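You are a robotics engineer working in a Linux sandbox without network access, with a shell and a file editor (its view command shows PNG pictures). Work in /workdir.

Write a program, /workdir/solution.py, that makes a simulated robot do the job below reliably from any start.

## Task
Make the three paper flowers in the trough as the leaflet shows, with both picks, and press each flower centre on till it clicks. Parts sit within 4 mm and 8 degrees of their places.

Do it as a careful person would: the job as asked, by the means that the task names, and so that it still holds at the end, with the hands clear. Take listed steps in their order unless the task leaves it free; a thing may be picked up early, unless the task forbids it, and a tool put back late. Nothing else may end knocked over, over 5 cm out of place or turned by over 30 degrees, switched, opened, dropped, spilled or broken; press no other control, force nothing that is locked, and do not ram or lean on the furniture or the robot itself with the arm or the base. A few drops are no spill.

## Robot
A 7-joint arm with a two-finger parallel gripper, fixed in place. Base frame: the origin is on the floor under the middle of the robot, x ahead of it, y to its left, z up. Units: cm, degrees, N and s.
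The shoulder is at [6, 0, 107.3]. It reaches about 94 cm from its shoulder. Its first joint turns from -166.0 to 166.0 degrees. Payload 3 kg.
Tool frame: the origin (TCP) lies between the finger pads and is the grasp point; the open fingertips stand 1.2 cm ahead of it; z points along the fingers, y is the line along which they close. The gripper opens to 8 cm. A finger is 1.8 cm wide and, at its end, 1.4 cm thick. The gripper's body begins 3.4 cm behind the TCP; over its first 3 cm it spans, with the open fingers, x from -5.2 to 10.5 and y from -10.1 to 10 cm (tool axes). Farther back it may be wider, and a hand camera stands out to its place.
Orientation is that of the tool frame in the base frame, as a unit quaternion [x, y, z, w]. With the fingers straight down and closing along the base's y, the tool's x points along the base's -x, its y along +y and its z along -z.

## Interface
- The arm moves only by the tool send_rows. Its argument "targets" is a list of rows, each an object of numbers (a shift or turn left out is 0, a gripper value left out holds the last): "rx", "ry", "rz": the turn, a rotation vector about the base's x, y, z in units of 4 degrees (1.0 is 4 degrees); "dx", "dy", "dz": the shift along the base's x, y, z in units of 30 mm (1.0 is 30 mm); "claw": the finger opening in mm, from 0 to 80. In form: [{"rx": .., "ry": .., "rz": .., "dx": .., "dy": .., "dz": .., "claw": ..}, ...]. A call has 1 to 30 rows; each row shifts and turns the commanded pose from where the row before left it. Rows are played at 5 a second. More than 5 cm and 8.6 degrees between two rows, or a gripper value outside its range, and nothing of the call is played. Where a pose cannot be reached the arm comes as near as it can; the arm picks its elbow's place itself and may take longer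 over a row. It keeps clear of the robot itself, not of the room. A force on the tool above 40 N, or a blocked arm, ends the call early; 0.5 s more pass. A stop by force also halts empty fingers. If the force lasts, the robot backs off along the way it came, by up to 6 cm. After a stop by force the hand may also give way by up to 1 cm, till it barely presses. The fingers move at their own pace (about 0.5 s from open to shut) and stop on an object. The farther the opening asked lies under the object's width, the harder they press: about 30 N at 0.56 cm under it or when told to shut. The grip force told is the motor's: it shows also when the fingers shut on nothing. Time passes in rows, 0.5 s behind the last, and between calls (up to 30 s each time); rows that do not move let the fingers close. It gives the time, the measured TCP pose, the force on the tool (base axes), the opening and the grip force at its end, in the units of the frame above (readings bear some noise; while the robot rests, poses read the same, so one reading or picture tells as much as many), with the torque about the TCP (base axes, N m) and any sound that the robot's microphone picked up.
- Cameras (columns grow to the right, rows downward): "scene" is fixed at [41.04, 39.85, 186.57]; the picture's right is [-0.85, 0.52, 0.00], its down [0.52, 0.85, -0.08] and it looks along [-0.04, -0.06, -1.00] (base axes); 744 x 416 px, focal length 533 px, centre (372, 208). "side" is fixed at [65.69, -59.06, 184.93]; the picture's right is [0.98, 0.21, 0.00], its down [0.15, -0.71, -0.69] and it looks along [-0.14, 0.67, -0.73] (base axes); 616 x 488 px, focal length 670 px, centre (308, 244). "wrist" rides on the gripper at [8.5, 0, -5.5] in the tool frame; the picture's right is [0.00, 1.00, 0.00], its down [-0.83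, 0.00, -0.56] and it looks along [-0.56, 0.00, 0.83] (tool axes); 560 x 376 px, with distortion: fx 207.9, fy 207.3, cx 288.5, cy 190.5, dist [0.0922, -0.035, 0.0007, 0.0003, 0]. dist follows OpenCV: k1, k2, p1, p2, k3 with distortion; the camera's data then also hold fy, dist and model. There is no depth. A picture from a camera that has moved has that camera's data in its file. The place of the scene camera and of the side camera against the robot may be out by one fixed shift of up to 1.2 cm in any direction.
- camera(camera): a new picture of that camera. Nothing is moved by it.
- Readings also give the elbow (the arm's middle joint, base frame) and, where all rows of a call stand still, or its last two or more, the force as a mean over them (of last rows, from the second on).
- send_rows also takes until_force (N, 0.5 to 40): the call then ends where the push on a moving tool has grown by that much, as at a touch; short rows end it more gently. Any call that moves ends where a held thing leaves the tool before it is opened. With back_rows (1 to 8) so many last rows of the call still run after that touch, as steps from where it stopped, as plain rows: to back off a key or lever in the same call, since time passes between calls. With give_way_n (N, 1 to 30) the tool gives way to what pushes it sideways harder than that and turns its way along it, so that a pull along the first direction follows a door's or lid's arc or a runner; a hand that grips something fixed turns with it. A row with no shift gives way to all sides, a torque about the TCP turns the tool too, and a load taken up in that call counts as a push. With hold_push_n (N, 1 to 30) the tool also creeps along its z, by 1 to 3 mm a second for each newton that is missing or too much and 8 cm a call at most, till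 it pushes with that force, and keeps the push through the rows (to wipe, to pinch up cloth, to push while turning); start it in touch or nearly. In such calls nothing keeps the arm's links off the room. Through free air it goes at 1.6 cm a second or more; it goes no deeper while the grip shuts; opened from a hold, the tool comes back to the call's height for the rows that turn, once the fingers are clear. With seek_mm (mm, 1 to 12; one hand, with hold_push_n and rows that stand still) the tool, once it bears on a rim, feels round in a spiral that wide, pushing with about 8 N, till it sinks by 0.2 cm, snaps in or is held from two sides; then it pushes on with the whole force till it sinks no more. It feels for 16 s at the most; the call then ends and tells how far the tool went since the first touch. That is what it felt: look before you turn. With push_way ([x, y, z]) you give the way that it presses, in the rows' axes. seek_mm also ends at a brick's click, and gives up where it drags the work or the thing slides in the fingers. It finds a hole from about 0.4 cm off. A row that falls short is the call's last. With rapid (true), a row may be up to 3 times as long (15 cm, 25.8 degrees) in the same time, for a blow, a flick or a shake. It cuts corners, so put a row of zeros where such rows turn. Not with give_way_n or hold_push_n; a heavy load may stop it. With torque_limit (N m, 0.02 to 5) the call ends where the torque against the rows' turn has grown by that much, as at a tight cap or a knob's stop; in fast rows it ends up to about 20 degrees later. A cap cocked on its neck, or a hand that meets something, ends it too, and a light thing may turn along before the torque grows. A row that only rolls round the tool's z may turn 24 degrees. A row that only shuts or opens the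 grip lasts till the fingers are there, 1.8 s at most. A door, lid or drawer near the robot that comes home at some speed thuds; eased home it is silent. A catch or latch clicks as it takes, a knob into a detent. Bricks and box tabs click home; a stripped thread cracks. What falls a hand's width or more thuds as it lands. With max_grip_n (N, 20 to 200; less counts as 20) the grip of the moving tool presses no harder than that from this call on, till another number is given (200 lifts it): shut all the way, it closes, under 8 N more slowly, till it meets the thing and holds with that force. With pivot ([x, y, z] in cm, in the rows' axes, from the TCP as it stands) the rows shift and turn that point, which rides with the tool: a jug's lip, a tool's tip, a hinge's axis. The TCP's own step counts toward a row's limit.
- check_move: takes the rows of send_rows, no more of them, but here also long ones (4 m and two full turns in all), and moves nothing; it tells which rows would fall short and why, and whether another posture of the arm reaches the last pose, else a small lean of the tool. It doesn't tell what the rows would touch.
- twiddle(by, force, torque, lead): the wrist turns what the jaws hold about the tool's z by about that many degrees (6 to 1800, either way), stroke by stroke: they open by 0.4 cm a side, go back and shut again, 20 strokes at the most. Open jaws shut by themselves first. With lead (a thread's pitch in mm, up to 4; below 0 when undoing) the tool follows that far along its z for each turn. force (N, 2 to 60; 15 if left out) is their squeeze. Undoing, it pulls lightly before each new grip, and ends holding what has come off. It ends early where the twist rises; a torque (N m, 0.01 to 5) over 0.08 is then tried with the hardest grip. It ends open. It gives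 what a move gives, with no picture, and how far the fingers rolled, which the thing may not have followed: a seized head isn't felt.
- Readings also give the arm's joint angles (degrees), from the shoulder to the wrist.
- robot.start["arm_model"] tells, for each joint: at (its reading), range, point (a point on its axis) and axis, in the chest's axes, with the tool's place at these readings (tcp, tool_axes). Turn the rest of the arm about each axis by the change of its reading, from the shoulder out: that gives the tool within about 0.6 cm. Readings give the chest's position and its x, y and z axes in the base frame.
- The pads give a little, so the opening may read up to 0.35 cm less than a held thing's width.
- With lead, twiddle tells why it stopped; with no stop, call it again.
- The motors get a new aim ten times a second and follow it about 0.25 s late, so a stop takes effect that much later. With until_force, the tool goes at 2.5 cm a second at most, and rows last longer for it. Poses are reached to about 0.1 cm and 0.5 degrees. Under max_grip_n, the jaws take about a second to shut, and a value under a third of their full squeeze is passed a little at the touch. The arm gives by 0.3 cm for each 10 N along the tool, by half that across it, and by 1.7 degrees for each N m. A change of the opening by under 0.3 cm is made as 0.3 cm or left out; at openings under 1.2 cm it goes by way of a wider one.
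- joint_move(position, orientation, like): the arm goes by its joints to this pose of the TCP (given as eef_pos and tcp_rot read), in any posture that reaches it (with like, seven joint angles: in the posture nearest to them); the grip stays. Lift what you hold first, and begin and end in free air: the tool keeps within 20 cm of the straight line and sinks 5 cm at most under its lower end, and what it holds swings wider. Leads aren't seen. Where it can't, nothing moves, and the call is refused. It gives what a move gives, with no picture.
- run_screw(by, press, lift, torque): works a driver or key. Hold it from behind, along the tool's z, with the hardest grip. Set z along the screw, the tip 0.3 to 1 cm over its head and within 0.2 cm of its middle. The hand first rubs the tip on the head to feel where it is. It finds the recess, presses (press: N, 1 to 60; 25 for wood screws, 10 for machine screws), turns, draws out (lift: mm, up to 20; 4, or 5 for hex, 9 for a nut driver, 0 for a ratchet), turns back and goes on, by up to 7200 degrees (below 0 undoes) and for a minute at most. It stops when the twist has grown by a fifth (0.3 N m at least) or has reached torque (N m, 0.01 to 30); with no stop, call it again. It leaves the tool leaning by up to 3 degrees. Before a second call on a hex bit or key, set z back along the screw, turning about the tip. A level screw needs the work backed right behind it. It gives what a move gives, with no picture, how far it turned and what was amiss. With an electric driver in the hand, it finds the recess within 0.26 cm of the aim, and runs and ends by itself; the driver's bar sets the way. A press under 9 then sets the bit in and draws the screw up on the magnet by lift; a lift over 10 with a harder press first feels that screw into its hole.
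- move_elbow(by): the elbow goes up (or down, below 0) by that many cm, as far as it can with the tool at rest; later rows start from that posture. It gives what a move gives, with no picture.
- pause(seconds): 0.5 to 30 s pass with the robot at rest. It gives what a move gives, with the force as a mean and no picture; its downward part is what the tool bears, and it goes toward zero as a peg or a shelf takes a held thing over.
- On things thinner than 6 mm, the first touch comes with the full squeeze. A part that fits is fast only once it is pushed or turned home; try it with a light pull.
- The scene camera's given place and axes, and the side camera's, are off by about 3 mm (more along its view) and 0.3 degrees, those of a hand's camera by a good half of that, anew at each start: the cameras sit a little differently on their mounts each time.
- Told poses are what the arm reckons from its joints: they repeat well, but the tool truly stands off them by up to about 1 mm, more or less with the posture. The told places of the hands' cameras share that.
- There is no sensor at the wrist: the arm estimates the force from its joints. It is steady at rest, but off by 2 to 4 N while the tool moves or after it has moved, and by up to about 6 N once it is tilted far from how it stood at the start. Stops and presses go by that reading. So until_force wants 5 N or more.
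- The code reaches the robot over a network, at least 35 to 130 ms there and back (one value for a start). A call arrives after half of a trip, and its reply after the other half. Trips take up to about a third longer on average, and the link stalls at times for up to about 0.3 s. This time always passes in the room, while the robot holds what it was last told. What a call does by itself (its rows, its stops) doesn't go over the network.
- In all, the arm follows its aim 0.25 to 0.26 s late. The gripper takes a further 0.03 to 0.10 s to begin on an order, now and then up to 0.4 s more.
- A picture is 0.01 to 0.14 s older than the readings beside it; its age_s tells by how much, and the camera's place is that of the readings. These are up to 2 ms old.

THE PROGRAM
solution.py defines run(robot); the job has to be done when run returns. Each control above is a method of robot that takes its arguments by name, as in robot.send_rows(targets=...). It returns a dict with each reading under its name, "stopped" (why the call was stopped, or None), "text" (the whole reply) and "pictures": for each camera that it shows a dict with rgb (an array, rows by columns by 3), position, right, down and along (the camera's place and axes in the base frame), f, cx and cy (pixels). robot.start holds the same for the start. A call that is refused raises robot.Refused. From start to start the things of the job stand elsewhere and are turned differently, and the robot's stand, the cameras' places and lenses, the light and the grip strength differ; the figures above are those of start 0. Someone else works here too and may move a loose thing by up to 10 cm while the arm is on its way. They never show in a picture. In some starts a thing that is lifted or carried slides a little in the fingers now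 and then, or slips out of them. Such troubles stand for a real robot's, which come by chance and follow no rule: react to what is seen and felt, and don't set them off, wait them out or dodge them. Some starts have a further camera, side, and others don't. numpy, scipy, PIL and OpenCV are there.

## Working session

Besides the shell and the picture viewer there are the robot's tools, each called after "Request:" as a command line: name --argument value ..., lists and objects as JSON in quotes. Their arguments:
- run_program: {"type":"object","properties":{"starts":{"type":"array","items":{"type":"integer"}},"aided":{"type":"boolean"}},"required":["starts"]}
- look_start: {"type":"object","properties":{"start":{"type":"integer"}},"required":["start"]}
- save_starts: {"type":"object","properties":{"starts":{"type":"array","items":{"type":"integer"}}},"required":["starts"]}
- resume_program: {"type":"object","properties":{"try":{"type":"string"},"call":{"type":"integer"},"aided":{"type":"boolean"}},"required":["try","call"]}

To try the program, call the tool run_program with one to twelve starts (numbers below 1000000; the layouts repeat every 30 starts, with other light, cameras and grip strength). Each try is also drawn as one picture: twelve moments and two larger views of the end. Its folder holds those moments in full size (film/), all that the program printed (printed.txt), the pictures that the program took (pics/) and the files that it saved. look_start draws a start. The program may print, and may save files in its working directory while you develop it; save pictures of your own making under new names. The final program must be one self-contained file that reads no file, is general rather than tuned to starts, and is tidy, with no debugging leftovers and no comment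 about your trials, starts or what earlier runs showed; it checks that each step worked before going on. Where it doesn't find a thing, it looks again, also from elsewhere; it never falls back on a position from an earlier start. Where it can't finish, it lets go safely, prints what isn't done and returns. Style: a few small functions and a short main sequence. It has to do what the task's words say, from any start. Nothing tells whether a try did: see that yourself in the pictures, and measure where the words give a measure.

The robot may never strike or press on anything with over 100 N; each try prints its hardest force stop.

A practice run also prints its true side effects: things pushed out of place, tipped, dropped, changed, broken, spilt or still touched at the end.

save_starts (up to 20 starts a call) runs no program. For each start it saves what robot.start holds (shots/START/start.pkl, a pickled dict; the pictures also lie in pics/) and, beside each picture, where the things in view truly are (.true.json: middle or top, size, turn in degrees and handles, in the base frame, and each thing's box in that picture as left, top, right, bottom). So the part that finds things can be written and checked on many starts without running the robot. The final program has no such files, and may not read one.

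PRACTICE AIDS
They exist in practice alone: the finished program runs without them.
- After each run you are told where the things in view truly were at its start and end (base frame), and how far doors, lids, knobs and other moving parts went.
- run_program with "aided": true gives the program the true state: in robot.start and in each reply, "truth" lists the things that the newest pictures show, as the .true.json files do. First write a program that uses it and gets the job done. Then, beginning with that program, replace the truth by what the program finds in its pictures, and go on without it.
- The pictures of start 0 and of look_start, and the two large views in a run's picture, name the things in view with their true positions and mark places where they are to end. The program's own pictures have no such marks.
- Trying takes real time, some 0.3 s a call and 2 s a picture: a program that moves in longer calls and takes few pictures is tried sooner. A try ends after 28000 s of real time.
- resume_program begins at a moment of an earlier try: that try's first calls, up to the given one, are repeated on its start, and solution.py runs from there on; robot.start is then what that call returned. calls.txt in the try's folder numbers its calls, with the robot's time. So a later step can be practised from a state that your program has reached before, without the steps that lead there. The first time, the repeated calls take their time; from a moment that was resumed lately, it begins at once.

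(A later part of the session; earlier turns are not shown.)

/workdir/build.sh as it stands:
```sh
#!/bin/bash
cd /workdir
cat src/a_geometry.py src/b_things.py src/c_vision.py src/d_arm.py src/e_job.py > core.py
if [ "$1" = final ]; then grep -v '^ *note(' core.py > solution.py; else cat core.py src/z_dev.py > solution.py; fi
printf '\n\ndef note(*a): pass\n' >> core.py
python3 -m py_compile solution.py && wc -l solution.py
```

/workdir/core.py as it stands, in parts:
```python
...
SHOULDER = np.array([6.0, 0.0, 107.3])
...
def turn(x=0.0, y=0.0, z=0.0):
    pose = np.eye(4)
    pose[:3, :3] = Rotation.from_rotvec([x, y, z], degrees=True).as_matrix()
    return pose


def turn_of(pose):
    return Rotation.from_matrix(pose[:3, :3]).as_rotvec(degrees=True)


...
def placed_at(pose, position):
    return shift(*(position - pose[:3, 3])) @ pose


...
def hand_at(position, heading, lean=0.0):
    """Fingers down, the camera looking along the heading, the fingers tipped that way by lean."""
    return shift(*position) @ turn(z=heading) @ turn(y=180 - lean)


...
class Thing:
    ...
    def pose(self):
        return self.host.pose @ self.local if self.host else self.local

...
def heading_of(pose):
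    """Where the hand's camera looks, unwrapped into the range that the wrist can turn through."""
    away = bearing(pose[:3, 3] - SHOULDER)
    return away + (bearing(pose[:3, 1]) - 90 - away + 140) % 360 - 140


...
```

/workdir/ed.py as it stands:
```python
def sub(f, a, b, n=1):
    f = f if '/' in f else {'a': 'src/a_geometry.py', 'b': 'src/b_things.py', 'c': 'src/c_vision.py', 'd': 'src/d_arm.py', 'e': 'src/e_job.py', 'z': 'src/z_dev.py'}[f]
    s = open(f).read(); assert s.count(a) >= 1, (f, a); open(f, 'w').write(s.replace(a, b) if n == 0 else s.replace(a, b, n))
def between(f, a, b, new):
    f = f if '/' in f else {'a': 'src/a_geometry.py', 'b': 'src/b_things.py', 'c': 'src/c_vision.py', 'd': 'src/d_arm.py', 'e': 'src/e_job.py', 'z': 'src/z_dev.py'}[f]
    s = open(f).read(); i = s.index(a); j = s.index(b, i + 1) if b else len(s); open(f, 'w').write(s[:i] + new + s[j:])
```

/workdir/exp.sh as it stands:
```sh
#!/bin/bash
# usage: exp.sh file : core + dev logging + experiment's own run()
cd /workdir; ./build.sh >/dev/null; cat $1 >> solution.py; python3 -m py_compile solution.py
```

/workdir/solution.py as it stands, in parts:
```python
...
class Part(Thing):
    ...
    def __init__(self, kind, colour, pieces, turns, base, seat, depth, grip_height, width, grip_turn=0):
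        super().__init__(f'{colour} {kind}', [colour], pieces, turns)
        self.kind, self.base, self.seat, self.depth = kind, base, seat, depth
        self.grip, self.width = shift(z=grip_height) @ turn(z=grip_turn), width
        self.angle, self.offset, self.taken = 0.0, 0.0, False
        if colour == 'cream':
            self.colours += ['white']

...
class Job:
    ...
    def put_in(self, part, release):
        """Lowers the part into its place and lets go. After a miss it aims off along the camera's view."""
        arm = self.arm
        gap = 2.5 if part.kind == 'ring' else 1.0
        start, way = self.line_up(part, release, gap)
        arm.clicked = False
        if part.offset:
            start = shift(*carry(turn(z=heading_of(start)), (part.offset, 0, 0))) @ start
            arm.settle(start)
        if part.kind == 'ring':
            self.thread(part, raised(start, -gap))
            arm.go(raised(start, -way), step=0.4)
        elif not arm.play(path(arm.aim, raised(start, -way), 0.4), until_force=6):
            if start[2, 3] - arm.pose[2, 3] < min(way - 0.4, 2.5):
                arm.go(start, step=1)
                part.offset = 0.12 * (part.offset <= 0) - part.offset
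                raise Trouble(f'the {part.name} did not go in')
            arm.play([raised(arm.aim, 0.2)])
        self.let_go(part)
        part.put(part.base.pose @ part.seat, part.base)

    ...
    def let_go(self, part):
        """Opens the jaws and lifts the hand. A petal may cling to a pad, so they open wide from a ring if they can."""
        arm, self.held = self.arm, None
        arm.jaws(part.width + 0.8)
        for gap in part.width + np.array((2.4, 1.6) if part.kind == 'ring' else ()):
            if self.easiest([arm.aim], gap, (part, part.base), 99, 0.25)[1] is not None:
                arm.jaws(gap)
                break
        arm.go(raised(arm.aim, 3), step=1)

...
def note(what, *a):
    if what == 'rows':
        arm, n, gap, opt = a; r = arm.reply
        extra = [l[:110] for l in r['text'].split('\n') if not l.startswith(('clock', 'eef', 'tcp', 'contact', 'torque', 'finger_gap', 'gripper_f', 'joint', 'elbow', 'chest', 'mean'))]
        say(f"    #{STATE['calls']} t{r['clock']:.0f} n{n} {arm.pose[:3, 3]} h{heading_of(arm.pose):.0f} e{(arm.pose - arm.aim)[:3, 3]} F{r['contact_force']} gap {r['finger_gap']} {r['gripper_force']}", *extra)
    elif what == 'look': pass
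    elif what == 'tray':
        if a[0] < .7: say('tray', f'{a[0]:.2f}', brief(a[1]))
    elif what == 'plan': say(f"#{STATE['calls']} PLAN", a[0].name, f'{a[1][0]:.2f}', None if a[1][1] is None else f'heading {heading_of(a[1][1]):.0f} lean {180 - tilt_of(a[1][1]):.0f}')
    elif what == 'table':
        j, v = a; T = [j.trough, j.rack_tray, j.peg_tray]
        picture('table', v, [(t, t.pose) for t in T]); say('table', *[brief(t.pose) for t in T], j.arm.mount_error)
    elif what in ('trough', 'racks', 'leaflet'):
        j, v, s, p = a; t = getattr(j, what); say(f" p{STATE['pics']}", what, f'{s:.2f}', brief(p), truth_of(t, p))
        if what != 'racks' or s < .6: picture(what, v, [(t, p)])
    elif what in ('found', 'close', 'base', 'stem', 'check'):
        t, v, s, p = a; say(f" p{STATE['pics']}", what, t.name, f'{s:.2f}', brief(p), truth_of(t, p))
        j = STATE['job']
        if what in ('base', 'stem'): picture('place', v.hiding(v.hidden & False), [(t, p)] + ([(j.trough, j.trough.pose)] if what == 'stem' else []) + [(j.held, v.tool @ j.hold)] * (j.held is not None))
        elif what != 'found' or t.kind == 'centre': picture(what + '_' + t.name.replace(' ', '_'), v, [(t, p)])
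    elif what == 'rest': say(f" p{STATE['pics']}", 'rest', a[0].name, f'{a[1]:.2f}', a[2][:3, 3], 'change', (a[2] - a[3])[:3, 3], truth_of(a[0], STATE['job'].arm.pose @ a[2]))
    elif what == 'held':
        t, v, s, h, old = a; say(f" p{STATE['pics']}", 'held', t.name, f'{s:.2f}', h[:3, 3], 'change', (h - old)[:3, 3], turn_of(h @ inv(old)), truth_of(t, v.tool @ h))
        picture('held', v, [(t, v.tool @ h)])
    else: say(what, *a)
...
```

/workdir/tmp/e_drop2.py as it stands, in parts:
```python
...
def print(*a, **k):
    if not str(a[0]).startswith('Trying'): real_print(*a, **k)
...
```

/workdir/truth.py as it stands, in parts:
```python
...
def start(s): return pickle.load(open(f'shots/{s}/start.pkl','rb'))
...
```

```bash
cd /workdir && awk '/PLAN green leaves/{n++} n==2' runs/049_start132/log.txt | head -62 | cut -c1-190
```

```text
#212 PLAN green leaves 0.42 heading 138 lean 0
    #213 t261 n13 [14.02 53.   91.78] h138 e[ 0.02 -0.    0.08] F[-3.4, 2.6, 1.3] gap 3.81 0.0
    #214 t262 n4 [14.01 52.99 81.19] h138 e[ 0.01 -0.01 -0.01] F[-0.9, 1.9, 0.3] gap 3.81 0.1
 p57 close green leaves 0.98 [18.54 58.19 76.3 ] yaw 137.5 tilt 0.9 
    #216 t264 n3 [18.78 58.19 81.24] h138 e[0.07 0.01 0.04] F[0.3, 1.4, 0.2] gap 3.81 0.1
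    #217 t264 n1 [18.74 58.15 81.24] h138 e[ 0.03 -0.03  0.04] F[0.0, 1.2, -0.1] gap 3.81 0.0
 p58 close green leaves 0.93 [18.56 58.25 76.25] yaw 137.5 tilt 0.4 
    #219 t266 n1 [18.54 58.22 79.09] h138 e[-0.02 -0.04 -0.06] F[0.4, 1.2, 1.9] gap 2.2 0.0
    #220 t267 n3 [18.6  58.26 77.18] h138 e[ 0.04 -0.    0.03] F[-0.2, 0.1, 1.6] gap 2.2 0.1
    #221 t269 n9 [18.56 58.29 77.19] h138 e[0.   0.03 0.04] F[-1.4, 1.5, 1.2] gap 2.2 0.1
    #222 t271 n1 [18.57 58.29 77.19] h138 e[0.01 0.03 0.04] F[-1.4, 1.7, 1.2] gap 1.33 20.8
 p59 rest green leaves 0.98 [0.22 0.   0.94] change [0.2 0.  0. ] 
    #224 t272 n5 [18.57 58.21 80.85] h138 e[ 0.01 -0.05 -0.  ] F[-1.1, 1.4, 0.9] gap 1.33 20.4
    #225 t274 n4 [27.6  50.38 80.88] h142 e[ 0.04 -0.    0.03] F[-2.9, 1.8, 1.3] gap 1.33 20.9
    #226 t275 n4 [27.56 50.35 91.75] h142 e[ 0.   -0.03  0.05] F[-0.2, -0.4, -0.4] gap 1.3 20.3
    #227 t277 n8 [40.3  31.34 91.7 ] h150 e[ 0.01 -0.05 -0.  ] F[-0.3, 0.2, 0.7] gap 1.3 20.3
    #228 t278 n1 [40.3  31.37 91.47] h150 e[ 0.01 -0.02  0.02] F[-0.4, -0.6, 0.1] gap 1.3 20.7
 p60 held green leaves 0.97 [0.11 0.02 0.96] change [0.   0.01 0.01] [-0.36  0.38 13.52] 
 p60 base trough 0.95 [44.07 36.77 75.03] yaw 128.6 tilt 0.1 
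 p60 stem dark green stem 0.94 [43.59 36.39 77.13] yaw 128.6 tilt 1.6 
    #230 t279 n1 [40.3  31.35 91.72] h150 e[ 0.01 -0.04  0.02] F[-0.5, -0.4, 0.2] gap 1.3 20.1
    #231 t280 n3 [43.29 36.61 91.72] h163 e[ 0.01 -0.04  0.02] F[-1.0, 1.6, 0.7] gap 1.3 20.5
    #232 t281 n1 [43.27 36.64 90.89] h162 e[-0.01 -0.01 -0.  ] F[-1.1, 2.2, 1.1] gap 1.3 20.1
    #233 t283 n9 [43.29 36.62 90.89] h162 e[ 0.01 -0.03 -0.  ] F[-1.3, 1.2, -0.1] gap 1.3 20.4
 p61 held green leaves 0.88 [0.11 0.01 0.95] change [-0.   -0.   -0.01] [-0.19 -0.67  0.45] 
 p61 base trough 0.91 [44.06 36.84 74.96] yaw 128.7 tilt 0.2 
 p61 stem dark green stem 0.88 [43.59 36.47 77.05] yaw 128.7 tilt 1.9 
miss [-0.04  0.09 -0.11] [-0.18 -1.    0.56]
    #235 t286 n9 [43.24 36.76 90.81] h162 e[0.   0.02 0.03] F[-1.5, 0.6, -0.1] gap 1.3 20.6
 p62 held green leaves 0.91 [0.11 0.01 0.94] change [-0. -0. -0.] [ 0.16 -0.04 -0.01] 
 p62 base trough 0.91 [44.07 36.82 74.97] yaw 128.7 tilt 0.2 
 p62 stem dark green stem 0.85 [43.6  36.44 77.07] yaw 128.7 tilt 1.9 
miss [ 0.05 -0.05 -0.04] [-0.33 -0.99  0.55]
    #237 t288 n9 [43.3  36.72 90.75] h162 e[0.01 0.03 0.01] F[-1.9, 0.6, -2.6] gap 1.3 20.0
 p63 held green leaves 0.89 [0.11 0.01 0.94] change [-0. -0.  0.] [-0.1  -0.02  0.04] 
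 p63 base trough 0.91 [44.07 36.86 74.93] yaw 128.7 tilt 0.2 
 p63 stem dark green stem 0.90 [43.59 36.49 77.03] yaw 128.7 tilt 2.0 
miss [-0.09  0.03 -0.01] [-0.23 -1.04  0.6 ]
    #239 t291 n9 [43.23 36.68 90.75] h162 e[ 0.03 -0.04  0.02] F[-0.8, 1.2, -0.9] gap 1.3 20.4
 p64 held green leaves 0.93 [0.11 0.01 0.94] change [-0.  0. -0.] [-0.06 -0.07 -0.02] 
 p64 base trough 0.91 [44.06 36.83 74.95] yaw 128.7 tilt 0.0 
 p64 stem dark green stem 0.85 [43.58 36.46 77.05] yaw 128.7 tilt 1.9 
miss [ 0.03  0.07 -0.03] [-0.2  -1.12  0.57]
    #241 t293 n9 [43.22 36.81 90.69] h162 e[-0.01  0.02 -0.01] F[-0.7, 1.1, 0.7] gap 1.3 20.3
 p65 held green leaves 0.93 [0.11 0.01 0.94] change [ 0. -0. -0.] [0.22 0.05 0.01] 
 p65 base trough 0.92 [44.07 36.83 74.96] yaw 128.7 tilt 0.2 
 p65 stem dark green stem 0.87 [43.6  36.46 77.06] yaw 128.7 tilt 2.0 
miss [ 0.05 -0.07  0.06] [-0.38 -1.02  0.58]
    #243 t296 n9 [43.27 36.74 90.77] h162 e[-0.01  0.02  0.01] F[-0.5, 2.4, -1.9] gap 1.3 20.0
    #244 t298 n13 [43.31 36.76 87.3 ] h162 e[0. 0. 0.] F[-1.0, 1.3, 4.1] gap 1.3 19.9 stopped in row 10: the force on the tool changed by as much as was asked; the commanded pose now lies on
    #245 t299 n1 [43.29 36.73 87.49] h162 e[-0.02 -0.03 -0.01] F[-1.8, 1.7, 1.7] gap 1.3 19.8
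    #246 t302 n1 [43.29 36.73 87.49] h162 e[-0.02 -0.03 -0.01] F[-1.7, 1.5, 1.7] gap 2.2 0.1
    #247 t303 n4 [43.27 36.72 90.45] h162 e[-0.04 -0.04 -0.05] F[-0.8, 0.5, -0.6] gap 2.2 0.1
    #248 t304 n1 [43.27 36.68 91.64] h162 e[-0.04 -0.08 -0.06] F[-0.9, -0.6, -0.2] gap 2.2 0.1
    #249 t309 n24 [41.94 35.08 93.  ] h45 e[-0.08 -0.02 -0.  ] F[0.2, 0.7, -0.4] gap 8.0 0.1
 p66 base trough 0.98 [43.91 36.9  75.01] yaw 129.1 tilt 0.0 
 p66 stem dark green stem 0.98 [43.44 36.52 77.11] yaw 129.1 tilt 0.9 
 p66 check green leaves 0.01 [43.4  36.57 81.13] yaw 137.1 tilt 0.9 
    #251 t312 n9 [43.17 34.44 93.  ] h84 e[-0.03 -0.06 -0.  ] F[-0.9, 1.0, -0.7] gap 8.0 0.2
 p67 base trough 0.93 [43.93 37.   74.97] yaw 129.0 tilt 0.0 
 p67 stem dark green stem 0.94 [43.46 36.62 77.07] yaw 129.0 tilt 0.5 
 p67 check green leaves 0.02 [43.44 36.64 81.06] yaw 173.1 tilt 0.5 
```

```bash
cd /workdir && cat tmp/crop.py | head -20; ls runs/049_start139/pics | head -5; python3 - <<'E'
import cv2,numpy as np
R='runs/049_start139/'
a=[cv2.imread(R+n) for n in ('d020_place.jpg','d016_place.jpg')]
b=[cv2.imread('runs/049_start132/'+n) for n in ('d065_place.jpg','d066_check_green_leaves.jpg')]
cv2.imwrite('tmp/v.png',np.vstack([np.hstack([x[60:700,160:960] for x in a]),np.hstack([x[112:752,160:960] for x in b])]))
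E
```

```text
import sys
from PIL import Image
# usage: crop.py file:x0,y0,x1,y1 ...
ims=[]
for a in sys.argv[1:]:
    f,_,b=a.partition(':'); im=Image.open(f if f.startswith(('/','tmp')) else 'runs/'+f).convert('RGB')
    if b: im=im.crop(tuple(map(int,b.split(','))))
    k=min(560/im.width,480/im.height); ims.append(im.resize((int(im.width*k),int(im.height*k)),Image.LANCZOS))
W=2 if len(ims)>1 else 1; H=max(i.height for i in ims)
o=Image.new('RGB',(560*W,H*((len(ims)+W-1)//W)))
for k,i in enumerate(ims): o.paste(i,(560*(k%W),H*(k//W)))
o.save('tmp/v.png')
000_scene.json
000_scene.png
000_side.json
000_side.png
000_wrist.json
```

View /workdir/tmp/v.png

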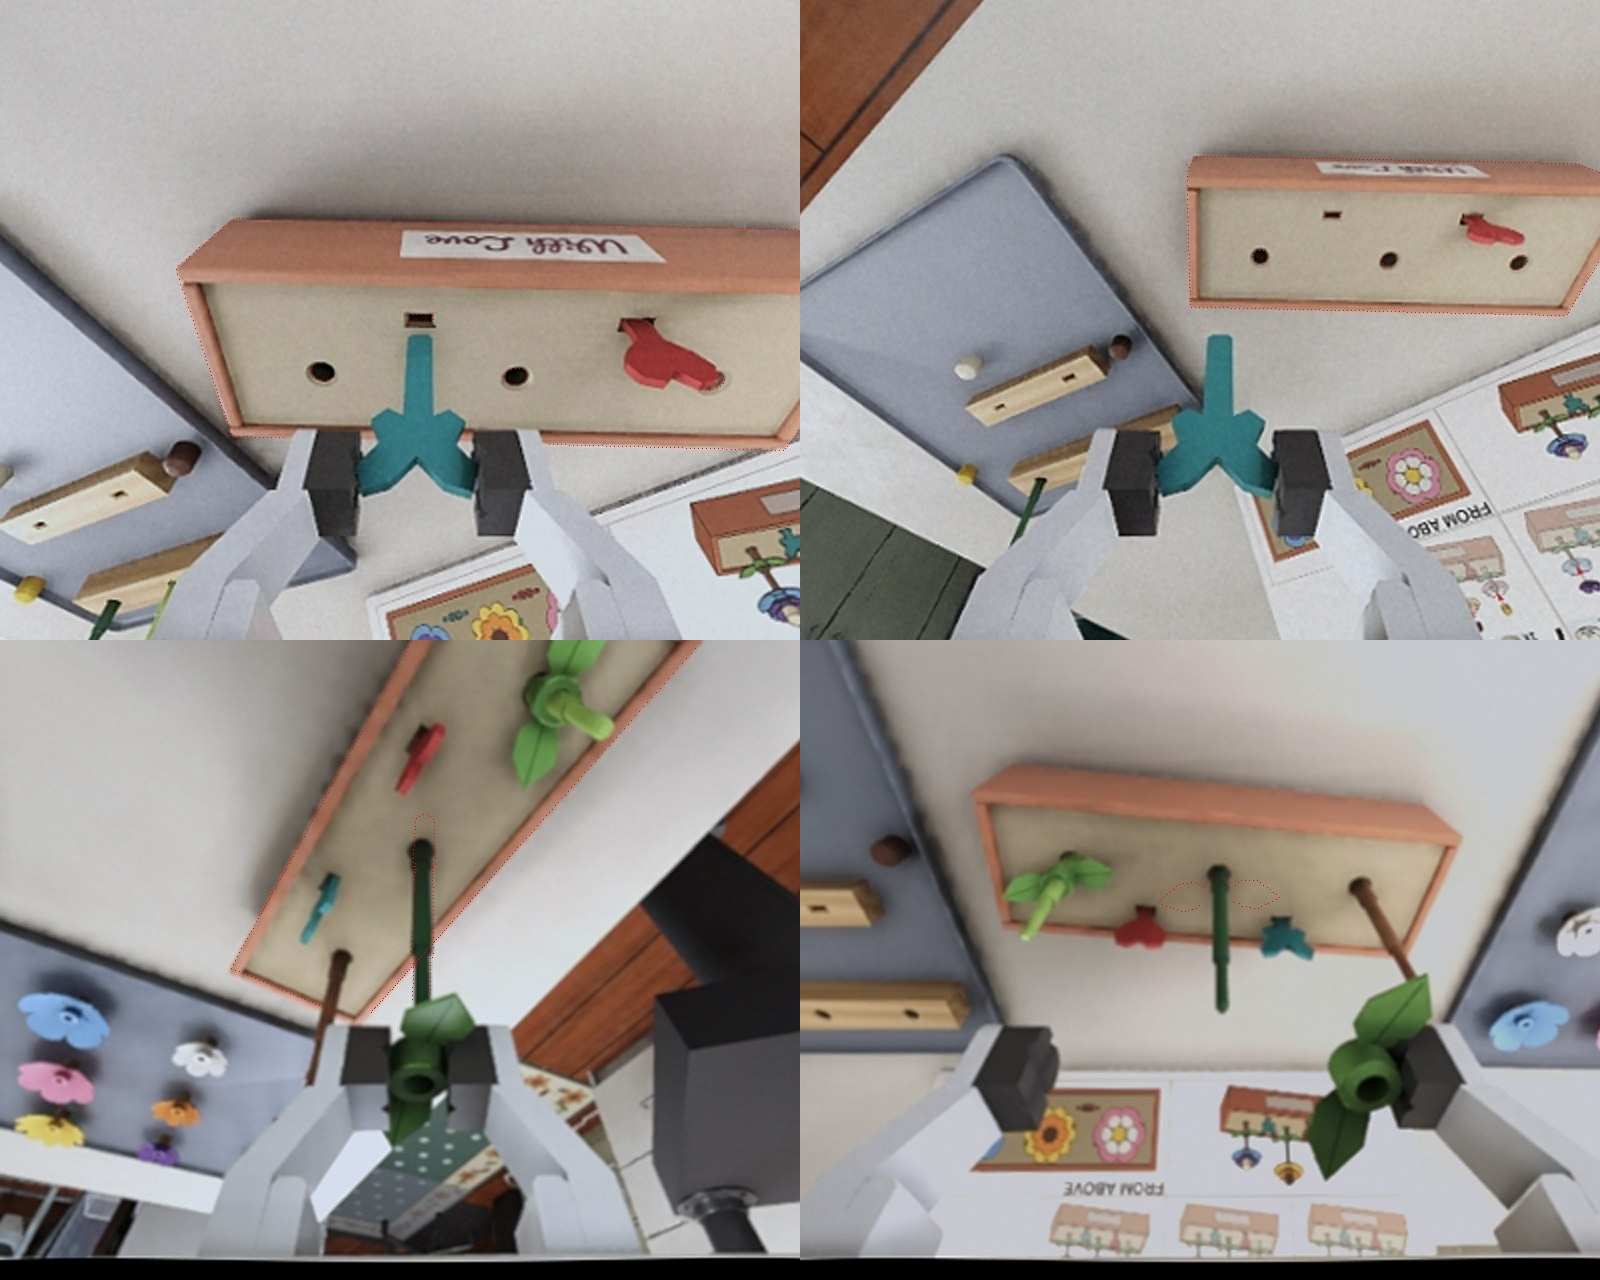

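```bash
cd /workdir && grep -B2 -A3 "stopped in row" runs/049_start139/log.txt | grep -E "stopped|held|miss" | cut -c1-130; echo; grep -B2 -A3 "stopped in row" runs/049_start133/log.txt | grep -E "stopped|held|miss|TROUB" | cut -c1-130 | head -20; echo; grep -c "stopped in row" runs/049*/log.txt; grep -h "stopped in row" runs/049_start139/log.txt | head -1; grep -E "^table" runs/049*/log.txt | sed 's/table.*\[/[/'
```

```text
miss [ 0.   -0.02  0.03] [-0.24  0.24  0.37]
    #32 t42 n9 [55.81 43.22 82.72] h9 e[0. 0. 0.] F[-0.9, -0.6, 0.1] gap 2.5 18.6 stopped in row 9: the force on the tool changed 
miss [-0.02 -0.02 -0.01] [ 0.05 -0.11 -0.03]
    #67 t84 n9 [57.04 35.91 83.72] h9 e[0. 0. 0.] F[2.2, -1.8, 0.1] gap 2.69 19.0 stopped in row 7: the force on the tool changed 
 p21 held teal pick 0.99 [0.13 0.12 5.59] change [0.03 0.03 0.01] [-0.32  0.3  -0.15] 
miss [-0.01  0.03 -0.1 ] [0.08 0.29 0.19]
    #79 t99 n9 [57.07 35.9  83.9 ] h9 e[0. 0. 0.] F[0.1, -1.8, 0.3] gap 2.69 18.2 stopped in row 7: the force on the tool changed 
 p24 held teal pick 0.97 [0.27 0.1  5.59] change [ 0.14 -0.02  0.  ] [0.17 1.64 0.15] 
miss [-0.02  0.   -0.03] [-0.32  0.28  0.05]
    #98 t124 n9 [56.82 35.77 85.1 ] h10 e[0. 0. 0.] F[0.3, -0.9, 0.4] gap 2.69 18.9 stopped in row 5: the force on the tool change
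 p30 held teal pick 0.96 [0.51 0.07 5.56] change [ 0.24 -0.03 -0.03] [ 0.36  2.73 -0.11] 
miss [-0.03 -0.   -0.  ] [0.15 0.23 0.08]
    #112 t141 n9 [57.19 35.9  85.08] h9 e[0. 0. 0.] F[0.7, -1.2, 0.3] gap 2.69 18.7 stopped in row 5: the force on the tool change
 p34 held teal pick 0.96 [0.69 0.06 5.54] change [ 0.16 -0.01 -0.03] [0.1  1.86 0.  ] 
    #130 t165 n9 [56.61 35.84 85.1 ] h9 e[0. 0. 0.] F[0.7, -0.4, 3.3] gap 2.69 18.7 stopped in row 5: the force on the tool change
 p39 held teal pick 0.97 [0.79 0.04 5.52] change [ 0.1  -0.02 -0.03] [0.32 1.22 0.34] 
miss [ 0.04  0.   -0.03] [-0.09 -0.34 -0.22]
    #142 t179 n9 [57.32 35.78 85.07] h10 e[0. 0. 0.] F[-0.3, 0.2, 0.9] gap 2.69 18.0 stopped in row 5: the force on the tool chang
 p42 held teal pick 0.98 [0.91 0.02 5.47] change [ 0.11 -0.03 -0.03] [ 0.28  1.28 -0.22] 
miss [ 0.01 -0.02  0.01] [-0.04  0.29  0.42]
    #158 t199 n9 [56.59 35.79 85.03] h9 e[0. 0. 0.] F[0.6, -0.4, -0.4] gap 2.69 18.3 stopped in row 5: the force on the tool chang
 p47 held teal pick 0.95 [1.05 0.   5.44] change [ 0.15 -0.01 -0.04] [ 0.12  1.72 -0.17] 
miss [0.03 0.02 0.  ] [-0.07 -0.01  0.1 ]
    #173 t218 n9 [57.46 35.96 85.03] h10 e[0. 0. 0.] F[0.3, 0.4, 1.1] gap 2.69 18.5 stopped in row 5: the force on the tool change
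 p51 held teal pick 0.94 [ 1.13 -0.01  5.4 ] change [ 0.09 -0.01 -0.03] [ 0.06  1.02 -0.21] 
miss [-0.03  0.01 -0.02] [-0.07  0.27 -0.16]
    #190 t240 n9 [56.39 35.73 85.02] h9 e[0. 0. 0.] F[-1.1, -0.4, 0.6] gap 2.69 18.5 stopped in row 5: the force on the tool chang
 p56 held teal pick 0.95 [ 1.2  -0.03  5.37] change [ 0.08 -0.02 -0.04] [0.23 0.9  0.03] 
    #197 t250 n9 [74.36 20.38 82.14] h37 e[0. 0. 0.] F[0.4, -1.2, -0.1] gap 2.69 18.5 stopped in row 8: the force on the tool chan

miss [ 0.02  0.02 -0.03] [-1.15 -0.06 -0.  ]
    #33 t43 n9 [45.5  37.16 82.66] h99 e[0. 0. 0.] F[0.4, 1.0, 0.0] gap 2.48 18.2 stopped in row 9: the force on the tool changed 
miss [ 0.    0.03 -0.03] [-0.34 -0.45  0.42]
    #64 t82 n9 [52.96 38.44 83.81] h99 e[0. 0. 0.] F[-0.8, -0.2, -1.8] gap 2.68 17.6 stopped in row 7: the force on the tool chang
TROUBLE the teal pick did not go in
 p20 held teal pick 0.97 [0.05 0.01 5.44] change [ 0.    0.08 -0.02] [-0.88  0.05 -0.02] 
miss [-0.01 -0.01  0.03] [-0.05  0.04 -0.02]
    #79 t101 n9 [52.92 38.5  83.96] h99 e[0. 0. 0.] F[-1.2, 0.0, -0.9] gap 2.68 17.6 stopped in row 7: the force on the tool chang
TROUBLE the teal pick did not go in
 p24 held teal pick 0.99 [0.23 0.01 5.45] change [0.18 0.   0.01] [-0.02  2.18  0.39] 
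    #593 t752 n13 [62.72 12.44 80.95] h59 e[0. 0. 0.] F[-0.8, 0.5, -1.5] gap 0.44 0.0 stopped in row 6: the held thing left the to
    #626 t802 n10 [57.34 19.08 81.08] h65 e[0. 0. 0.] F[-1.2, -0.4, -0.1] gap 0.44 0.0 stopped in row 6: the held thing left the t

runs/049_start132/log.txt:2
runs/049_start133/log.txt:5
runs/049_start134/log.txt:2
runs/049_start135/log.txt:2
runs/049_start136/log.txt:5
runs/049_start137/log.txt:2
runs/049_start138/log.txt:2
runs/049_start139/log.txt:11
runs/049_start140/log.txt:6
runs/049_start141/log.txt:3
runs/049_start142/log.txt:5
runs/049_start143/log.txt:3
    #32 t42 n9 [55.81 43.22 82.72] h9 e[0. 0. 0.] F[-0.9, -0.6, 0.1] gap 2.5 18.6 stopped in row 9: the force on the tool changed by as much as was asked; the commanded pose now lies on the ro
runs/049_start132/log.txt:[-0.09 -0.01  0.04]
runs/049_start133/log.txt:[-0.08 -0.05 -0.05]
runs/049_start134/log.txt:[-0.22  0.07  0.12]
runs/049_start135/log.txt:[-0.02 -0.05 -0.2 ]
runs/049_start136/log.txt:[ 0.18  0.1  -0.29]
runs/049_start137/log.txt:[ 0.15 -0.03 -0.55]
runs/049_start138/log.txt:[ 0.05  0.1  -0.02]
runs/049_start139/log.txt:[-0.3   0.02 -0.  ]
runs/049_start140/log.txt:[ 0.02  0.18 -0.23]
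runs/049_start141/log.txt:[-0.24  0.14  0.04]
runs/049_start142/log.txt:[-0.09  0.12 -0.21]
runs/049_start143/log.txt:[-0.35 -0.01  0.12]
```

```bash
cd /workdir && cat tmp/e_from.py; sed -n 60,70p runs/049_start139/calls.txt | cut -c1-250; for s in 133 136 141 142; do echo == $s; grep -B7 TROUBLE runs/049_start$s/log.txt | grep -v "^miss" | cut -c1-150 | tail -22; done
```

```text
def real_run(robot):
    robot.start = dict(robot.start); robot.start['pictures'] = robot.camera(camera='scene')['pictures']
    T = STATE['truth']; tr = [t for t in T if 'trough' in t['name']][0]
    job = Job(robot); arm = job.arm
    arm.go(raised(arm.aim, max(100 - arm.aim[2, 3], 0)), 8)
    real_find, Job.find_trough = Job.find_trough, lambda s: None
    job.survey(); Job.find_trough = real_find
    job.trough.put(shift(*tr['centre'][:2], 75) @ turn(z=tr['yaw'] + FLIP))
    for part in job.parts[:DONE]:
        part.put(part.base.pose @ part.seat, part.base); job.done.append(part)
        if part.base is job.trough:
            marks = job.trough.marks
            marks.pop(np.argmin([norm(mark.mean(0)[:2] - part.seat[:2, 3]) for mark in marks]))
    job.find_trough()
    try:
        for part in job.parts[DONE:UNTIL]: job.mount(part)
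    except Trouble as e: print('FAILED', e)
    job.withdraw()
60 73.7 s camera
61 76.2 s send_rows
62 76.3 s camera
63 78.8 s send_rows
64 79.1 s camera
65 81.6 s send_rows
66 81.7 s camera
67 84.0 s send_rows
68 85.2 s send_rows
69 85.3 s camera
70 87.2 s send_rows
== 133
    #78 t99 n9 [52.81 38.51 86.05] h99 e[-0.03 -0.07  0.04] F[-0.3, 0.0, -0.5] gap 2.68 18.0
    #79 t101 n9 [52.92 38.5  83.96] h99 e[0. 0. 0.] F[-1.2, 0.0, -0.9] gap 2.68 17.6 stopped in row 7: the force on the tool changed by as much as was
    #80 t102 n3 [52.78 38.59 86.04] h99 e[-0.06  0.01  0.03] F[-2.1, 1.6, -1.8] gap 2.68 17.5
TROUBLE the teal pick did not go in
--
 p151 rest yellow centre 0.39 [-0.02  0.02  1.81] change [-0.05  0.02  0.  ] 
    #592 t750 n5 [71.99  0.91 81.04] h43 e[ 0.05  0.04 -0.01] F[-0.2, -0.1, -1.1] gap 1.58 0.1
    #593 t752 n13 [62.72 12.44 80.95] h59 e[0. 0. 0.] F[-0.8, 0.5, -1.5] gap 0.44 0.0 stopped in row 6: the held thing left the tool; the commanded po
    #594 t754 n8 [48.32 30.41 81.12] h86 e[-0.09  0.02  0.07] F[-0.7, -0.4, 0.2] gap 0.44 0.1
    #595 t755 n4 [48.39 30.4  92.33] h86 e[-0.02  0.01  0.02] F[-1.5, 0.2, -1.6] gap 0.44 0.0
    #596 t757 n6 [35.33 38.47 92.37] h99 e[-0.03  0.05  0.06] F[0.2, -0.4, -1.0] gap 0.44 0.0
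 p152 held yellow centre 0.00 [0.03 0.   1.81] change [0. 0. 0.] [-0. -0.  0.] 
TROUBLE the yellow centre is not in the hand
--
    #625 t800 n5 [67.07  6.92 81.05] h45 e[ 0.    0.04 -0.  ] F[-0.8, -0.2, 0.1] gap 1.48 31.5
    #626 t802 n10 [57.34 19.08 81.08] h65 e[0. 0. 0.] F[-1.2, -0.4, -0.1] gap 0.44 0.0 stopped in row 6: the held thing left the tool; the commanded p
    #627 t804 n5 [49.44 28.97 81.1 ] h81 e[-0.04 -0.02  0.05] F[0.4, -0.2, 0.2] gap 0.44 0.1
    #628 t806 n4 [49.48 28.96 92.4 ] h81 e[-0.   -0.03  0.02] F[-0.7, 0.2, -0.7] gap 0.44 0.1
    #629 t807 n6 [35.31 38.48 92.4 ] h98 e[-0.04  0.04  0.02] F[0.0, 0.1, 0.1] gap 0.44 0.2
    #630 t808 n1 [35.36 38.47 92.4 ] h98 e[0.01 0.03 0.04] F[0.2, 0.1, 0.1] gap 0.44 0.1
 p161 held yellow centre 0.00 [ 0.   -0.    1.88] change [0. 0. 0.] [ 0. -0. -0.] 
TROUBLE the yellow centre is not in the hand
== 136
 p117 held orange ring 1.00 [0.07 0.03 1.31] change [ 0. -0.  0.] [ 0.05  0.02 -0.01] 
 p117 base trough 0.91 [38.35 32.21 75.02] yaw -50.1 tilt 0.1 
 p117 stem dark green stem 0.92 [38.81 32.59 76.93] yaw -50.1 tilt 0.4 
    #547 t675 n9 [38.98 32.69 92.66] h86 e[-0.03  0.06 -0.03] F[-0.9, -1.6, 0.9] gap 3.94 1.2
    #548 t677 n7 [38.96 32.62 90.01] h86 e[-0.05 -0.01  0.02] F[-1.3, -0.3, 2.2] gap 3.94 0.5
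 p118 held orange ring 0.82 [0.37 0.02 1.24] change [ 0.3  -0.   -0.07] [-1.6  17.2  -0.58] 
TROUBLE the orange ring did not go on
== 141
    #647 t773 n5 [84.09 23.36 80.85] h220 e[ 0.01  0.03 -0.  ] F[-0.4, 0.5, -0.2] gap 0.0 0.1
    #648 t775 n4 [84.13 23.35 91.75] h220 e[0.05 0.02 0.05] F[-1.7, 1.4, -1.9] gap 0.0 0.0
    #649 t781 n30 [79.37 25.88 93.58] h91 e[-0.02  0.04  0.05] F[-2.1, 5.3, 1.0] gap 7.96 0.1
    #650 t783 n26 [78.95 26.02 93.63] h82 e[ 3.31 -1.83 -1.37] F[-0.7, 5.0, 0.8] gap 7.96 0.1 out of reach, approached as far as the arm can: row 2 (r
    #651 t785 n30 [77.84 25.73 93.66] h72 e[ 2.2  -2.12 -1.34] F[-1.6, 4.7, 0.0] gap 7.96 0.0 out of reach, approached as far as the arm can: row 10 (
    #652 t787 n28 [77.32 25.7  93.59] h66 e[ 1.68 -2.15 -1.41] F[-1.6, 4.9, 0.4] gap 7.96 0.0 out of reach, approached as far as the arm can: row 6 (r
    #653 t789 n27 [76.87 25.6  93.53] h61 e[ 1.23 -2.25 -1.47] F[-1.0, 4.8, 0.2] gap 7.96 0.0 out of reach, approached as far as the arm can: row 6 (r
TROUBLE a pose is out of reach
== 142
    #219 t292 n5 [13.03 55.72 80.87] h138 e[0. 0. 0.] F[-0.9, 1.0, -0.3] gap 0.21 0.1 stopped in row 5: the held thing left the tool; the commanded po
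    #220 t293 n1 [13.03 55.73 80.87] h138 e[-0.02 -0.01 -0.02] F[-0.9, 1.0, -0.3] gap 0.21 0.0
    #221 t296 n10 [37.87 41.71 80.91] h94 e[-0.02  0.03  0.02] F[-0.3, 1.2, 0.2] gap 0.21 0.0
    #222 t297 n4 [37.94 41.71 91.75] h94 e[0.05 0.03 0.05] F[-0.6, 1.4, 0.4] gap 0.21 0.0
    #223 t299 n4 [41.36 37.7  91.76] h78 e[0.   0.02 0.06] F[-1.5, 1.0, 1.6] gap 0.21 0.1
    #224 t300 n1 [41.37 37.72 91.37] h78 e[ 0.01  0.04 -0.04] F[-1.9, 0.9, 1.7] gap 0.21 0.1
 p61 held green leaves 0.27 [0.04 0.01 0.44] change [-0.    0.01 -0.49] [  0.12  -1.64 -13.59] 
TROUBLE the green leaves is not in the hand
```

```bash
cd /workdir && cat > tmp/p50.py <<'E'
from ed import *
sub('e', "< min(way - 0.4, 2.5):", "< min(way - 0.4, gap + 0.7):")
sub('e', "part.offset = 0.12 * (part.offset <= 0) - part.offset", "part.offset = next(part.offsets)")
sub('b', "        self.angle, self.offset, self.taken = 0.0, 0.0, False\n", "        self.angle, self.offset, self.taken = 0.0, 0.0, False\n        self.offsets = itertools.cycle((0.12, -0.12, 0, 0.22, -0.22))\n")
sub('e', "np.array((2.4, 1.6) if part.kind == 'ring' else ())", "np.array((2.4, 1.6) if part.kind in ('leaves', 'ring') else ())")
sub('e', "A petal may cling to a pad, so they open wide from a ring if they can.", "A petal or a leaf may cling to a pad, so they open wide where they can.")
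sub('z', """gap {r['finger_gap']} {r['gripper_force']}", *extra)""", """gap {r['finger_gap']} {r['gripper_force']}", *extra, *[r['joint angles']] * any('reach' in e for e in extra))""")
E
PYTHONPATH=. python3 tmp/p50.py; sed -n '/#636 /,/#662 /p' runs/049_start141/log.txt | cut -c1-150
cat > tmp/e_j.py <<'E'

def real_run(robot):
    print(robot.start['text'][:1500])
E
./exp.sh tmp/e_j.py; sed -i 's/^    print(.calls., STATE.*//' solution.py
```

```text
#636 PLAN yellow centre 35.00 None
#638 PLAN yellow centre 35.00 None
    #639 t749 n1 [75.98 26.97 91.66] h55 e[-0.03  0.07 -0.04] F[-0.2, 2.2, -0.2] gap 7.99 0.1
    #640 t756 n30 [80.94 26.87 91.67] h194 e[ 0.    0.06 -0.03] F[-2.0, 1.4, -0.5] gap 0.0 0.1
    #641 t759 n12 [82.09 26.79 91.73] h220 e[0.01 0.   0.03] F[-0.9, 0.5, 1.7] gap 0.0 0.1
    #642 t760 n4 [82.05 26.88 81.22] h220 e[-0.03  0.09  0.02] F[-0.6, -0.6, 1.9] gap 0.0 0.0
    #643 t762 n9 [82.07 26.82 78.71] h220 e[-0.01  0.03  0.01] F[0.0, 1.4, -0.1] gap 0.0 0.1
    #644 t768 n22 [82.07 26.8  76.98] h220 e[-0.01  0.01 -0.02] F[-0.7, 0.4, 1.2] gap 0.0 0.0
    #645 t768 n1 [82.07 26.79 76.88] h220 e[-0.01  0.    0.03] F[-0.8, 1.0, 0.9] gap 0.0 0.0
    #646 t772 n14 [84.09 23.41 76.85] h220 e[ 0.01  0.08 -0.  ] F[-1.2, 0.7, 1.3] gap 0.0 0.0
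    #647 t773 n5 [84.09 23.36 80.85] h220 e[ 0.01  0.03 -0.  ] F[-0.4, 0.5, -0.2] gap 0.0 0.1
    #648 t775 n4 [84.13 23.35 91.75] h220 e[0.05 0.02 0.05] F[-1.7, 1.4, -1.9] gap 0.0 0.0
    #649 t781 n30 [79.37 25.88 93.58] h91 e[-0.02  0.04  0.05] F[-2.1, 5.3, 1.0] gap 7.96 0.1
    #650 t783 n26 [78.95 26.02 93.63] h82 e[ 3.31 -1.83 -1.37] F[-0.7, 5.0, 0.8] gap 7.96 0.1 out of reach, approached as far as the arm can: row 2 (r
    #651 t785 n30 [77.84 25.73 93.66] h72 e[ 2.2  -2.12 -1.34] F[-1.6, 4.7, 0.0] gap 7.96 0.0 out of reach, approached as far as the arm can: row 10 (
    #652 t787 n28 [77.32 25.7  93.59] h66 e[ 1.68 -2.15 -1.41] F[-1.6, 4.9, 0.4] gap 7.96 0.0 out of reach, approached as far as the arm can: row 6 (r
    #653 t789 n27 [76.87 25.6  93.53] h61 e[ 1.23 -2.25 -1.47] F[-1.0, 4.8, 0.2] gap 7.96 0.0 out of reach, approached as far as the arm can: row 6 (r
TROUBLE a pose is out of reach
    #654 t790 n1 [76.88 25.6  94.48] h61 e[ 0.01  0.   -0.05] F[-1.3, 3.9, -0.2] gap 7.96 0.1
    #655 t792 n25 [76.47 25.61 94.55] h54 e[ 0.83 -2.24 -0.45] F[-1.1, 3.1, 0.3] gap 7.96 0.1 out of reach, approached as far as the arm can: row 6 (r
    #656 t797 n24 [75.49 27.73 94.92] h-12 e[-0.15 -0.12 -0.08] F[-1.2, 0.5, 0.3] gap 7.96 0.0
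    #658 t801 n15 [76.59 24.64 94.9 ] h58 e[-0.19 -0.16 -0.1 ] F[-1.0, 1.0, -0.7] gap 7.96 0.1
 p161 found yellow centre 0.69 [86.81 23.14 75.81] yaw 57.4 tilt 90.0 
 p161 found brown centre 0.00 None 
 p161 found cream centre 0.15 [85.91 23.92 75.36] yaw 114.8 tilt 90.0 
    #660 t807 n16 [78.37 18.78 93.49] h-17 e[-0.19 -0.19 -0.1 ] F[-2.2, 1.6, -0.1] gap 7.96 0.1
    #662 t810 n15 [77.72 21.13 93.46] h53 e[-0.19 -0.16 -0.13] F[-0.1, 0.9, -0.9] gap 7.96 0.0
```

Request:
resume_program --try "049_start141" --call 650

```text
start 141: the program ran to its end; ended at 783 s after 0 calls; force stops 0; side effects: none; picture: runs/050_start141/film.png
truly, at the start (base frame, cm): flower trough middle [49.0, 37.5, 77.4], turned -126.0 degrees; short stem middle [76.2, 16.6, 79.9], turned -44.0 degrees; leaf pair middle [30.1, 40.6, 76.7], turned -55.0 degrees; large petal ring middle [36.6, 58.9, 76.9], turned -45.0 degrees; small petal ring middle [36.2, 46.6, 76.8], turned -45.0 degrees; long stem middle [80.8, 12.0, 81.4], turned -44.0 degrees; leaf pair middle [24.2, 46.6, 76.7], turned -40.0 degrees; large petal ring middle [30.6, 65.0, 76.9], turned -45.0 degrees; small petal ring middle [30.2, 52.6, 76.8], turned -45.0 degrees; medium stem middle [71.5, 21.1, 80.6], turned -44.0 degrees; leaf pair middle [18.2, 52.6, 76.7], turned -25.0 degrees; large petal ring middle [42.6, 52.8, 76.9], turned -45.0 degrees; small petal ring middle [24.2, 58.6, 76.8], turned -45.0 degrees; heart pick middle [72.4, 7.7, 78.3], turned -44.0 degrees; butterfly pick middle [67.0, 12.9, 78.3], turned -44.0 degrees; flower centre middle [81.9, 27.8, 75.8], turned 164.0 degrees
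truly, at the end (base frame, cm): flower trough middle [49.0, 37.5, 77.4], turned -126.0 degrees; short stem middle [53.9, 43.2, 81.5], turned -10.0 degrees; leaf pair middle [53.9, 43.2, 81.5], turned -104.0 degrees; large petal ring middle [53.9, 43.2, 83.9], turned -127.0 degrees; small petal ring middle [53.9, 43.3, 84.7], turned -68.0 degrees; long stem middle [49.5, 37.2, 83.0], turned -9.0 degrees; leaf pair middle [49.5, 37.2, 81.5], turned -105.0 degrees; large petal ring middle [49.5, 37.2, 86.9], turned -89.0 degrees; small petal ring middle [49.5, 37.2, 87.7], turned -36.0 degrees; medium stem middle [45.1, 31.1, 82.2], turned -30.0 degrees; leaf pair middle [45.1, 31.1, 81.5], turned -106.0 degrees; large petal ring middle [45.1, 31.0, 85.4], turned -125.0 degrees; small petal ring middle [45.1, 31.1, 86.2], turned -53.0 degrees; heart pick middle [49.5, 41.7, 79.9], turned 55.0 degrees; butterfly pick middle [45.2, 35.6, 79.9], turned 55.0 degrees; flower centre middle [87.5, 22.8, 75.8], turned 57.0 degrees
clock: 782.6
eef_pos: [78.96, 26.0, 93.65]
tcp_rot: [-0.524, 0.734, -0.404, -0.154]
contact_force: [-0.7, 5.0, 0.8]
torque: [-0.44, -0.06, -0.3]
finger_gap: 7.96
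gripper_force: 0.1
joint angles: [42.9, 81.6, -53.3, 24.2, 2.4, 93.1, -45.9]
elbow: [33.89, 16.92, 107.11]
out of reach, approached as far as the arm can: row 2 (row 2: the arm is stretched; short by 0.2 cm and 5.0 degrees)
joints allow a turn about the tool's z of: [170.0, -160.0]
chest position: [-0.02, -0.02, 107.3]
chest axes: [[1.0, -0.0001, 0.0], [0.0001, 1.0, 0.0], [0.0, 0.0, 1.0]]
```

```bash
cd /workdir && grep -B6 "TROUBLE a pose" runs/049_start132/log.txt | cut -c1-150 | head -24; grep -h -B5 "TROUBLE a pose" runs/044*/log.txt | grep -E "out of reach, app" | cut -c1-100 | awk 'NR%4==1' | head -20; cat > tmp/t_path.py <<'E'
from core import *
def path2(start, end, step=3.0):
    swing, way = heading_of(end) - heading_of(start), end[:3, 3] - start[:3, 3]
    rest = turn_of(inv(turn(z=swing) @ start) @ end)
    count = int(max(norm(way) / step, (abs(swing) + norm(rest)) / 5)) + 1
    return [placed_at(turn(z=t * swing) @ start @ turn(*(t * rest)), start[:3, 3] + t * way)
            for t in (1 - np.cos(np.linspace(0, np.pi, count + 1)[1:])) / 2]
def stretch(pose):
    away, along = pose[:3, 3] - SHOULDER, pose[:3, 2]
    outward = away * [1, 1, 0] - along * (away[:2] @ along[:2])
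    return norm(away - 20.7 * along - 8.8 * outward / norm(outward))
a=hand_at((84.1,23.35,91.75),220,-43); b=hand_at((75.6,27.85,95),-14,0)
for p in path,path2: print([round(stretch(q),1) for q in p(a,b)[::3]])
E
./build.sh; PYTHONPATH=. python3 tmp/t_path.py
```

```text
    #408 t616 n15 [ 79.54  14.58 106.44] h48 e[-0.02 -0.06 -0.02] F[-1.7, -1.2, -0.1] gap 8.0 0.2
 p144 found green leaves 0.11 [113.44  29.22  76.1 ] yaw 175.5 tilt 2.7 
    #410 t619 n14 [ 78.88  17.19 115.02] h6 e[ 0.27 -1.59 -5.3 ] F[-3.1, 2.6, 0.6] gap 8.0 0.1 out of reach, approached as far as the arm can: row 9 (
    #411 t620 n6 [ 78.59  17.34 115.84] h2 e[-0.02 -1.44 -4.48] F[-1.8, 1.8, 1.9] gap 8.0 0.1 out of reach, approached as far as the arm can: row 2 (r
    #412 t621 n5 [ 78.45  17.49 116.17] h-1 e[-0.16 -1.29 -4.15] F[-1.1, 0.6, 0.8] gap 8.0 0.0 out of reach, approached as far as the arm can: row 2 (
    #413 t622 n4 [ 78.3   17.54 116.43] h-2 e[-0.31 -1.24 -3.89] F[-1.6, 1.1, -0.1] gap 8.0 0.0 out of reach, approached as far as the arm can: row 1 
TROUBLE a pose is out of reach
--
    #577 t920 n15 [ 78.47  18.68 111.03] h51 e[-0.15 -0.07 -0.42] F[-1.4, 1.3, 1.1] gap 8.0 0.0
 p224 found green leaves 0.10 [113.57  35.6   78.52] yaw 0.7 tilt 0.9 
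    #579 t922 n14 [ 77.71  20.43 115.81] h21 e[ 0.23 -2.27 -6.49] F[-1.4, 1.1, 0.8] gap 8.0 0.0 out of reach, approached as far as the arm can: row 7 
    #580 t923 n8 [ 77.56  20.47 116.12] h19 e[ 0.08 -2.23 -6.18] F[0.6, 1.0, 0.0] gap 8.0 0.0 out of reach, approached as far as the arm can: row 2 (r
    #581 t924 n8 [ 77.51  20.58 116.25] h17 e[ 0.03 -2.12 -6.05] F[1.1, 1.6, -1.7] gap 8.0 0.1 out of reach, approached as far as the arm can: row 2 (
    #582 t925 n7 [ 77.39  20.61 116.46] h16 e[-0.09 -2.09 -5.84] F[-0.4, 2.0, -2.3] gap 8.0 0.1 out of reach, approached as far as the arm can: row 2 
TROUBLE a pose is out of reach
    #583 t926 n1 [ 77.27  20.57 116.65] h16 e[-0.12 -0.04 -0.81] F[-0.1, 2.7, -2.1] gap 8.0 0.0 out of reach, approached as far as the arm can: row 1 
    #584 t926 n1 [ 77.22  20.53 116.94] h16 e[-0.17 -0.08 -0.52] F[-1.4, 2.5, -2.0] gap 8.0 0.1 out of reach, approached as far as the arm can: row 1 
    #585 t928 n7 [ 76.81  22.15 116.91] h3 e[-0.02 -2.51 -0.97] F[-0.3, 1.7, -0.1] gap 8.0 0.0 out of reach, approached as far as the arm can: row 4 (
    #586 t929 n5 [ 76.7   22.62 117.07] h-1 e[-0.13 -2.04 -0.81] F[-1.9, 0.7, 0.3] gap 8.0 0.0 out of reach, approached as far as the arm can: row 2 (
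    #587 t930 n4 [ 76.55  22.81 117.1 ] h-4 e[-0.28 -1.85 -0.78] F[-1.1, -0.3, 1.3] gap 8.0 0.1 out of reach, approached as far as the arm can: row 2 
    #588 t930 n3 [ 76.46  23.   117.11] h-5 e[-0.37 -1.66 -0.77] F[-1.0, -0.7, 0.5] gap 8.0 0.0 out of reach, approached as far as the arm can: row 1 
TROUBLE a pose is out of reach
    #589 t931 n1 [ 76.39  22.99 117.28] h-5 e[-0.07 -0.01 -0.83] F[-0.6, -0.1, -0.8] gap 8.0 0.2 out of reach, approached as far as the arm can: row 1
    #590 t932 n1 [ 76.29  22.96 117.54] h-5 e[-0.17 -0.04 -0.57] F[-0.6, -0.5, -1.1] gap 8.0 0.1 out of reach, approached as far as the arm can: row 1
    #182 t273 n30 [89.76 -1.93 92.64] h96 e[ 7.49 -1.92 -2.07] F[-0.9, -2.7, -1.1] gap 7.98 0.0 out 
    #301 t487 n30 [85.56 -1.4  93.28] h53 e[ 4.32 -1.52 -1.65] F[-1.8, -3.6, -0.5] gap 8.0 0.0 out o
    #418 t695 n30 [86.27 -1.28 93.29] h57 e[ 5.27 -1.6  -1.71] F[-0.8, -1.7, -0.7] gap 8.0 0.0 out o
1436 solution.pyTraceback (most recent call last):
  File "/workdir/tmp/t_path.py", line 1, in <module>
    from core import *
  File "/workdir/core.py", line 9, in <module>
    import cv2
ModuleNotFoundError: No module named 'cv2'
```

```bash
cd /workdir && echo $PYTHONPATH; PYTHONPATH=.:$PYTHONPATH python3 tmp/t_path.py; git -C /workdir status 2>/dev/null | head -1; grep -n "gap + 0.7" src/e_job.py
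```

```text
[np.float64(62.0), np.float64(61.7), np.float64(61.1), np.float64(60.5), np.float64(60.0), np.float64(59.9), np.float64(60.5), np.float64(62.2), np.float64(65.1), np.float64(68.6), np.float64(71.8), np.float64(73.9), np.float64(74.5), np.float64(73.9), np.float64(72.4), np.float64(70.5), np.float64(68.7), np.float64(67.4), np.float64(66.7)]
[np.float64(62.0), np.float64(61.8), np.float64(61.5), np.float64(61.2), np.float64(61.3), np.float64(61.9), np.float64(63.4), np.float64(65.7), np.float64(68.4), np.float64(70.8), np.float64(72.3), np.float64(72.7), np.float64(72.1), np.float64(70.9), np.float64(69.5), np.float64(68.3), np.float64(67.5), np.float64(66.9), np.float64(66.7)]
552:            if start[2, 3] - arm.pose[2, 3] < min(way - 0.4, gap + 0.7):
```

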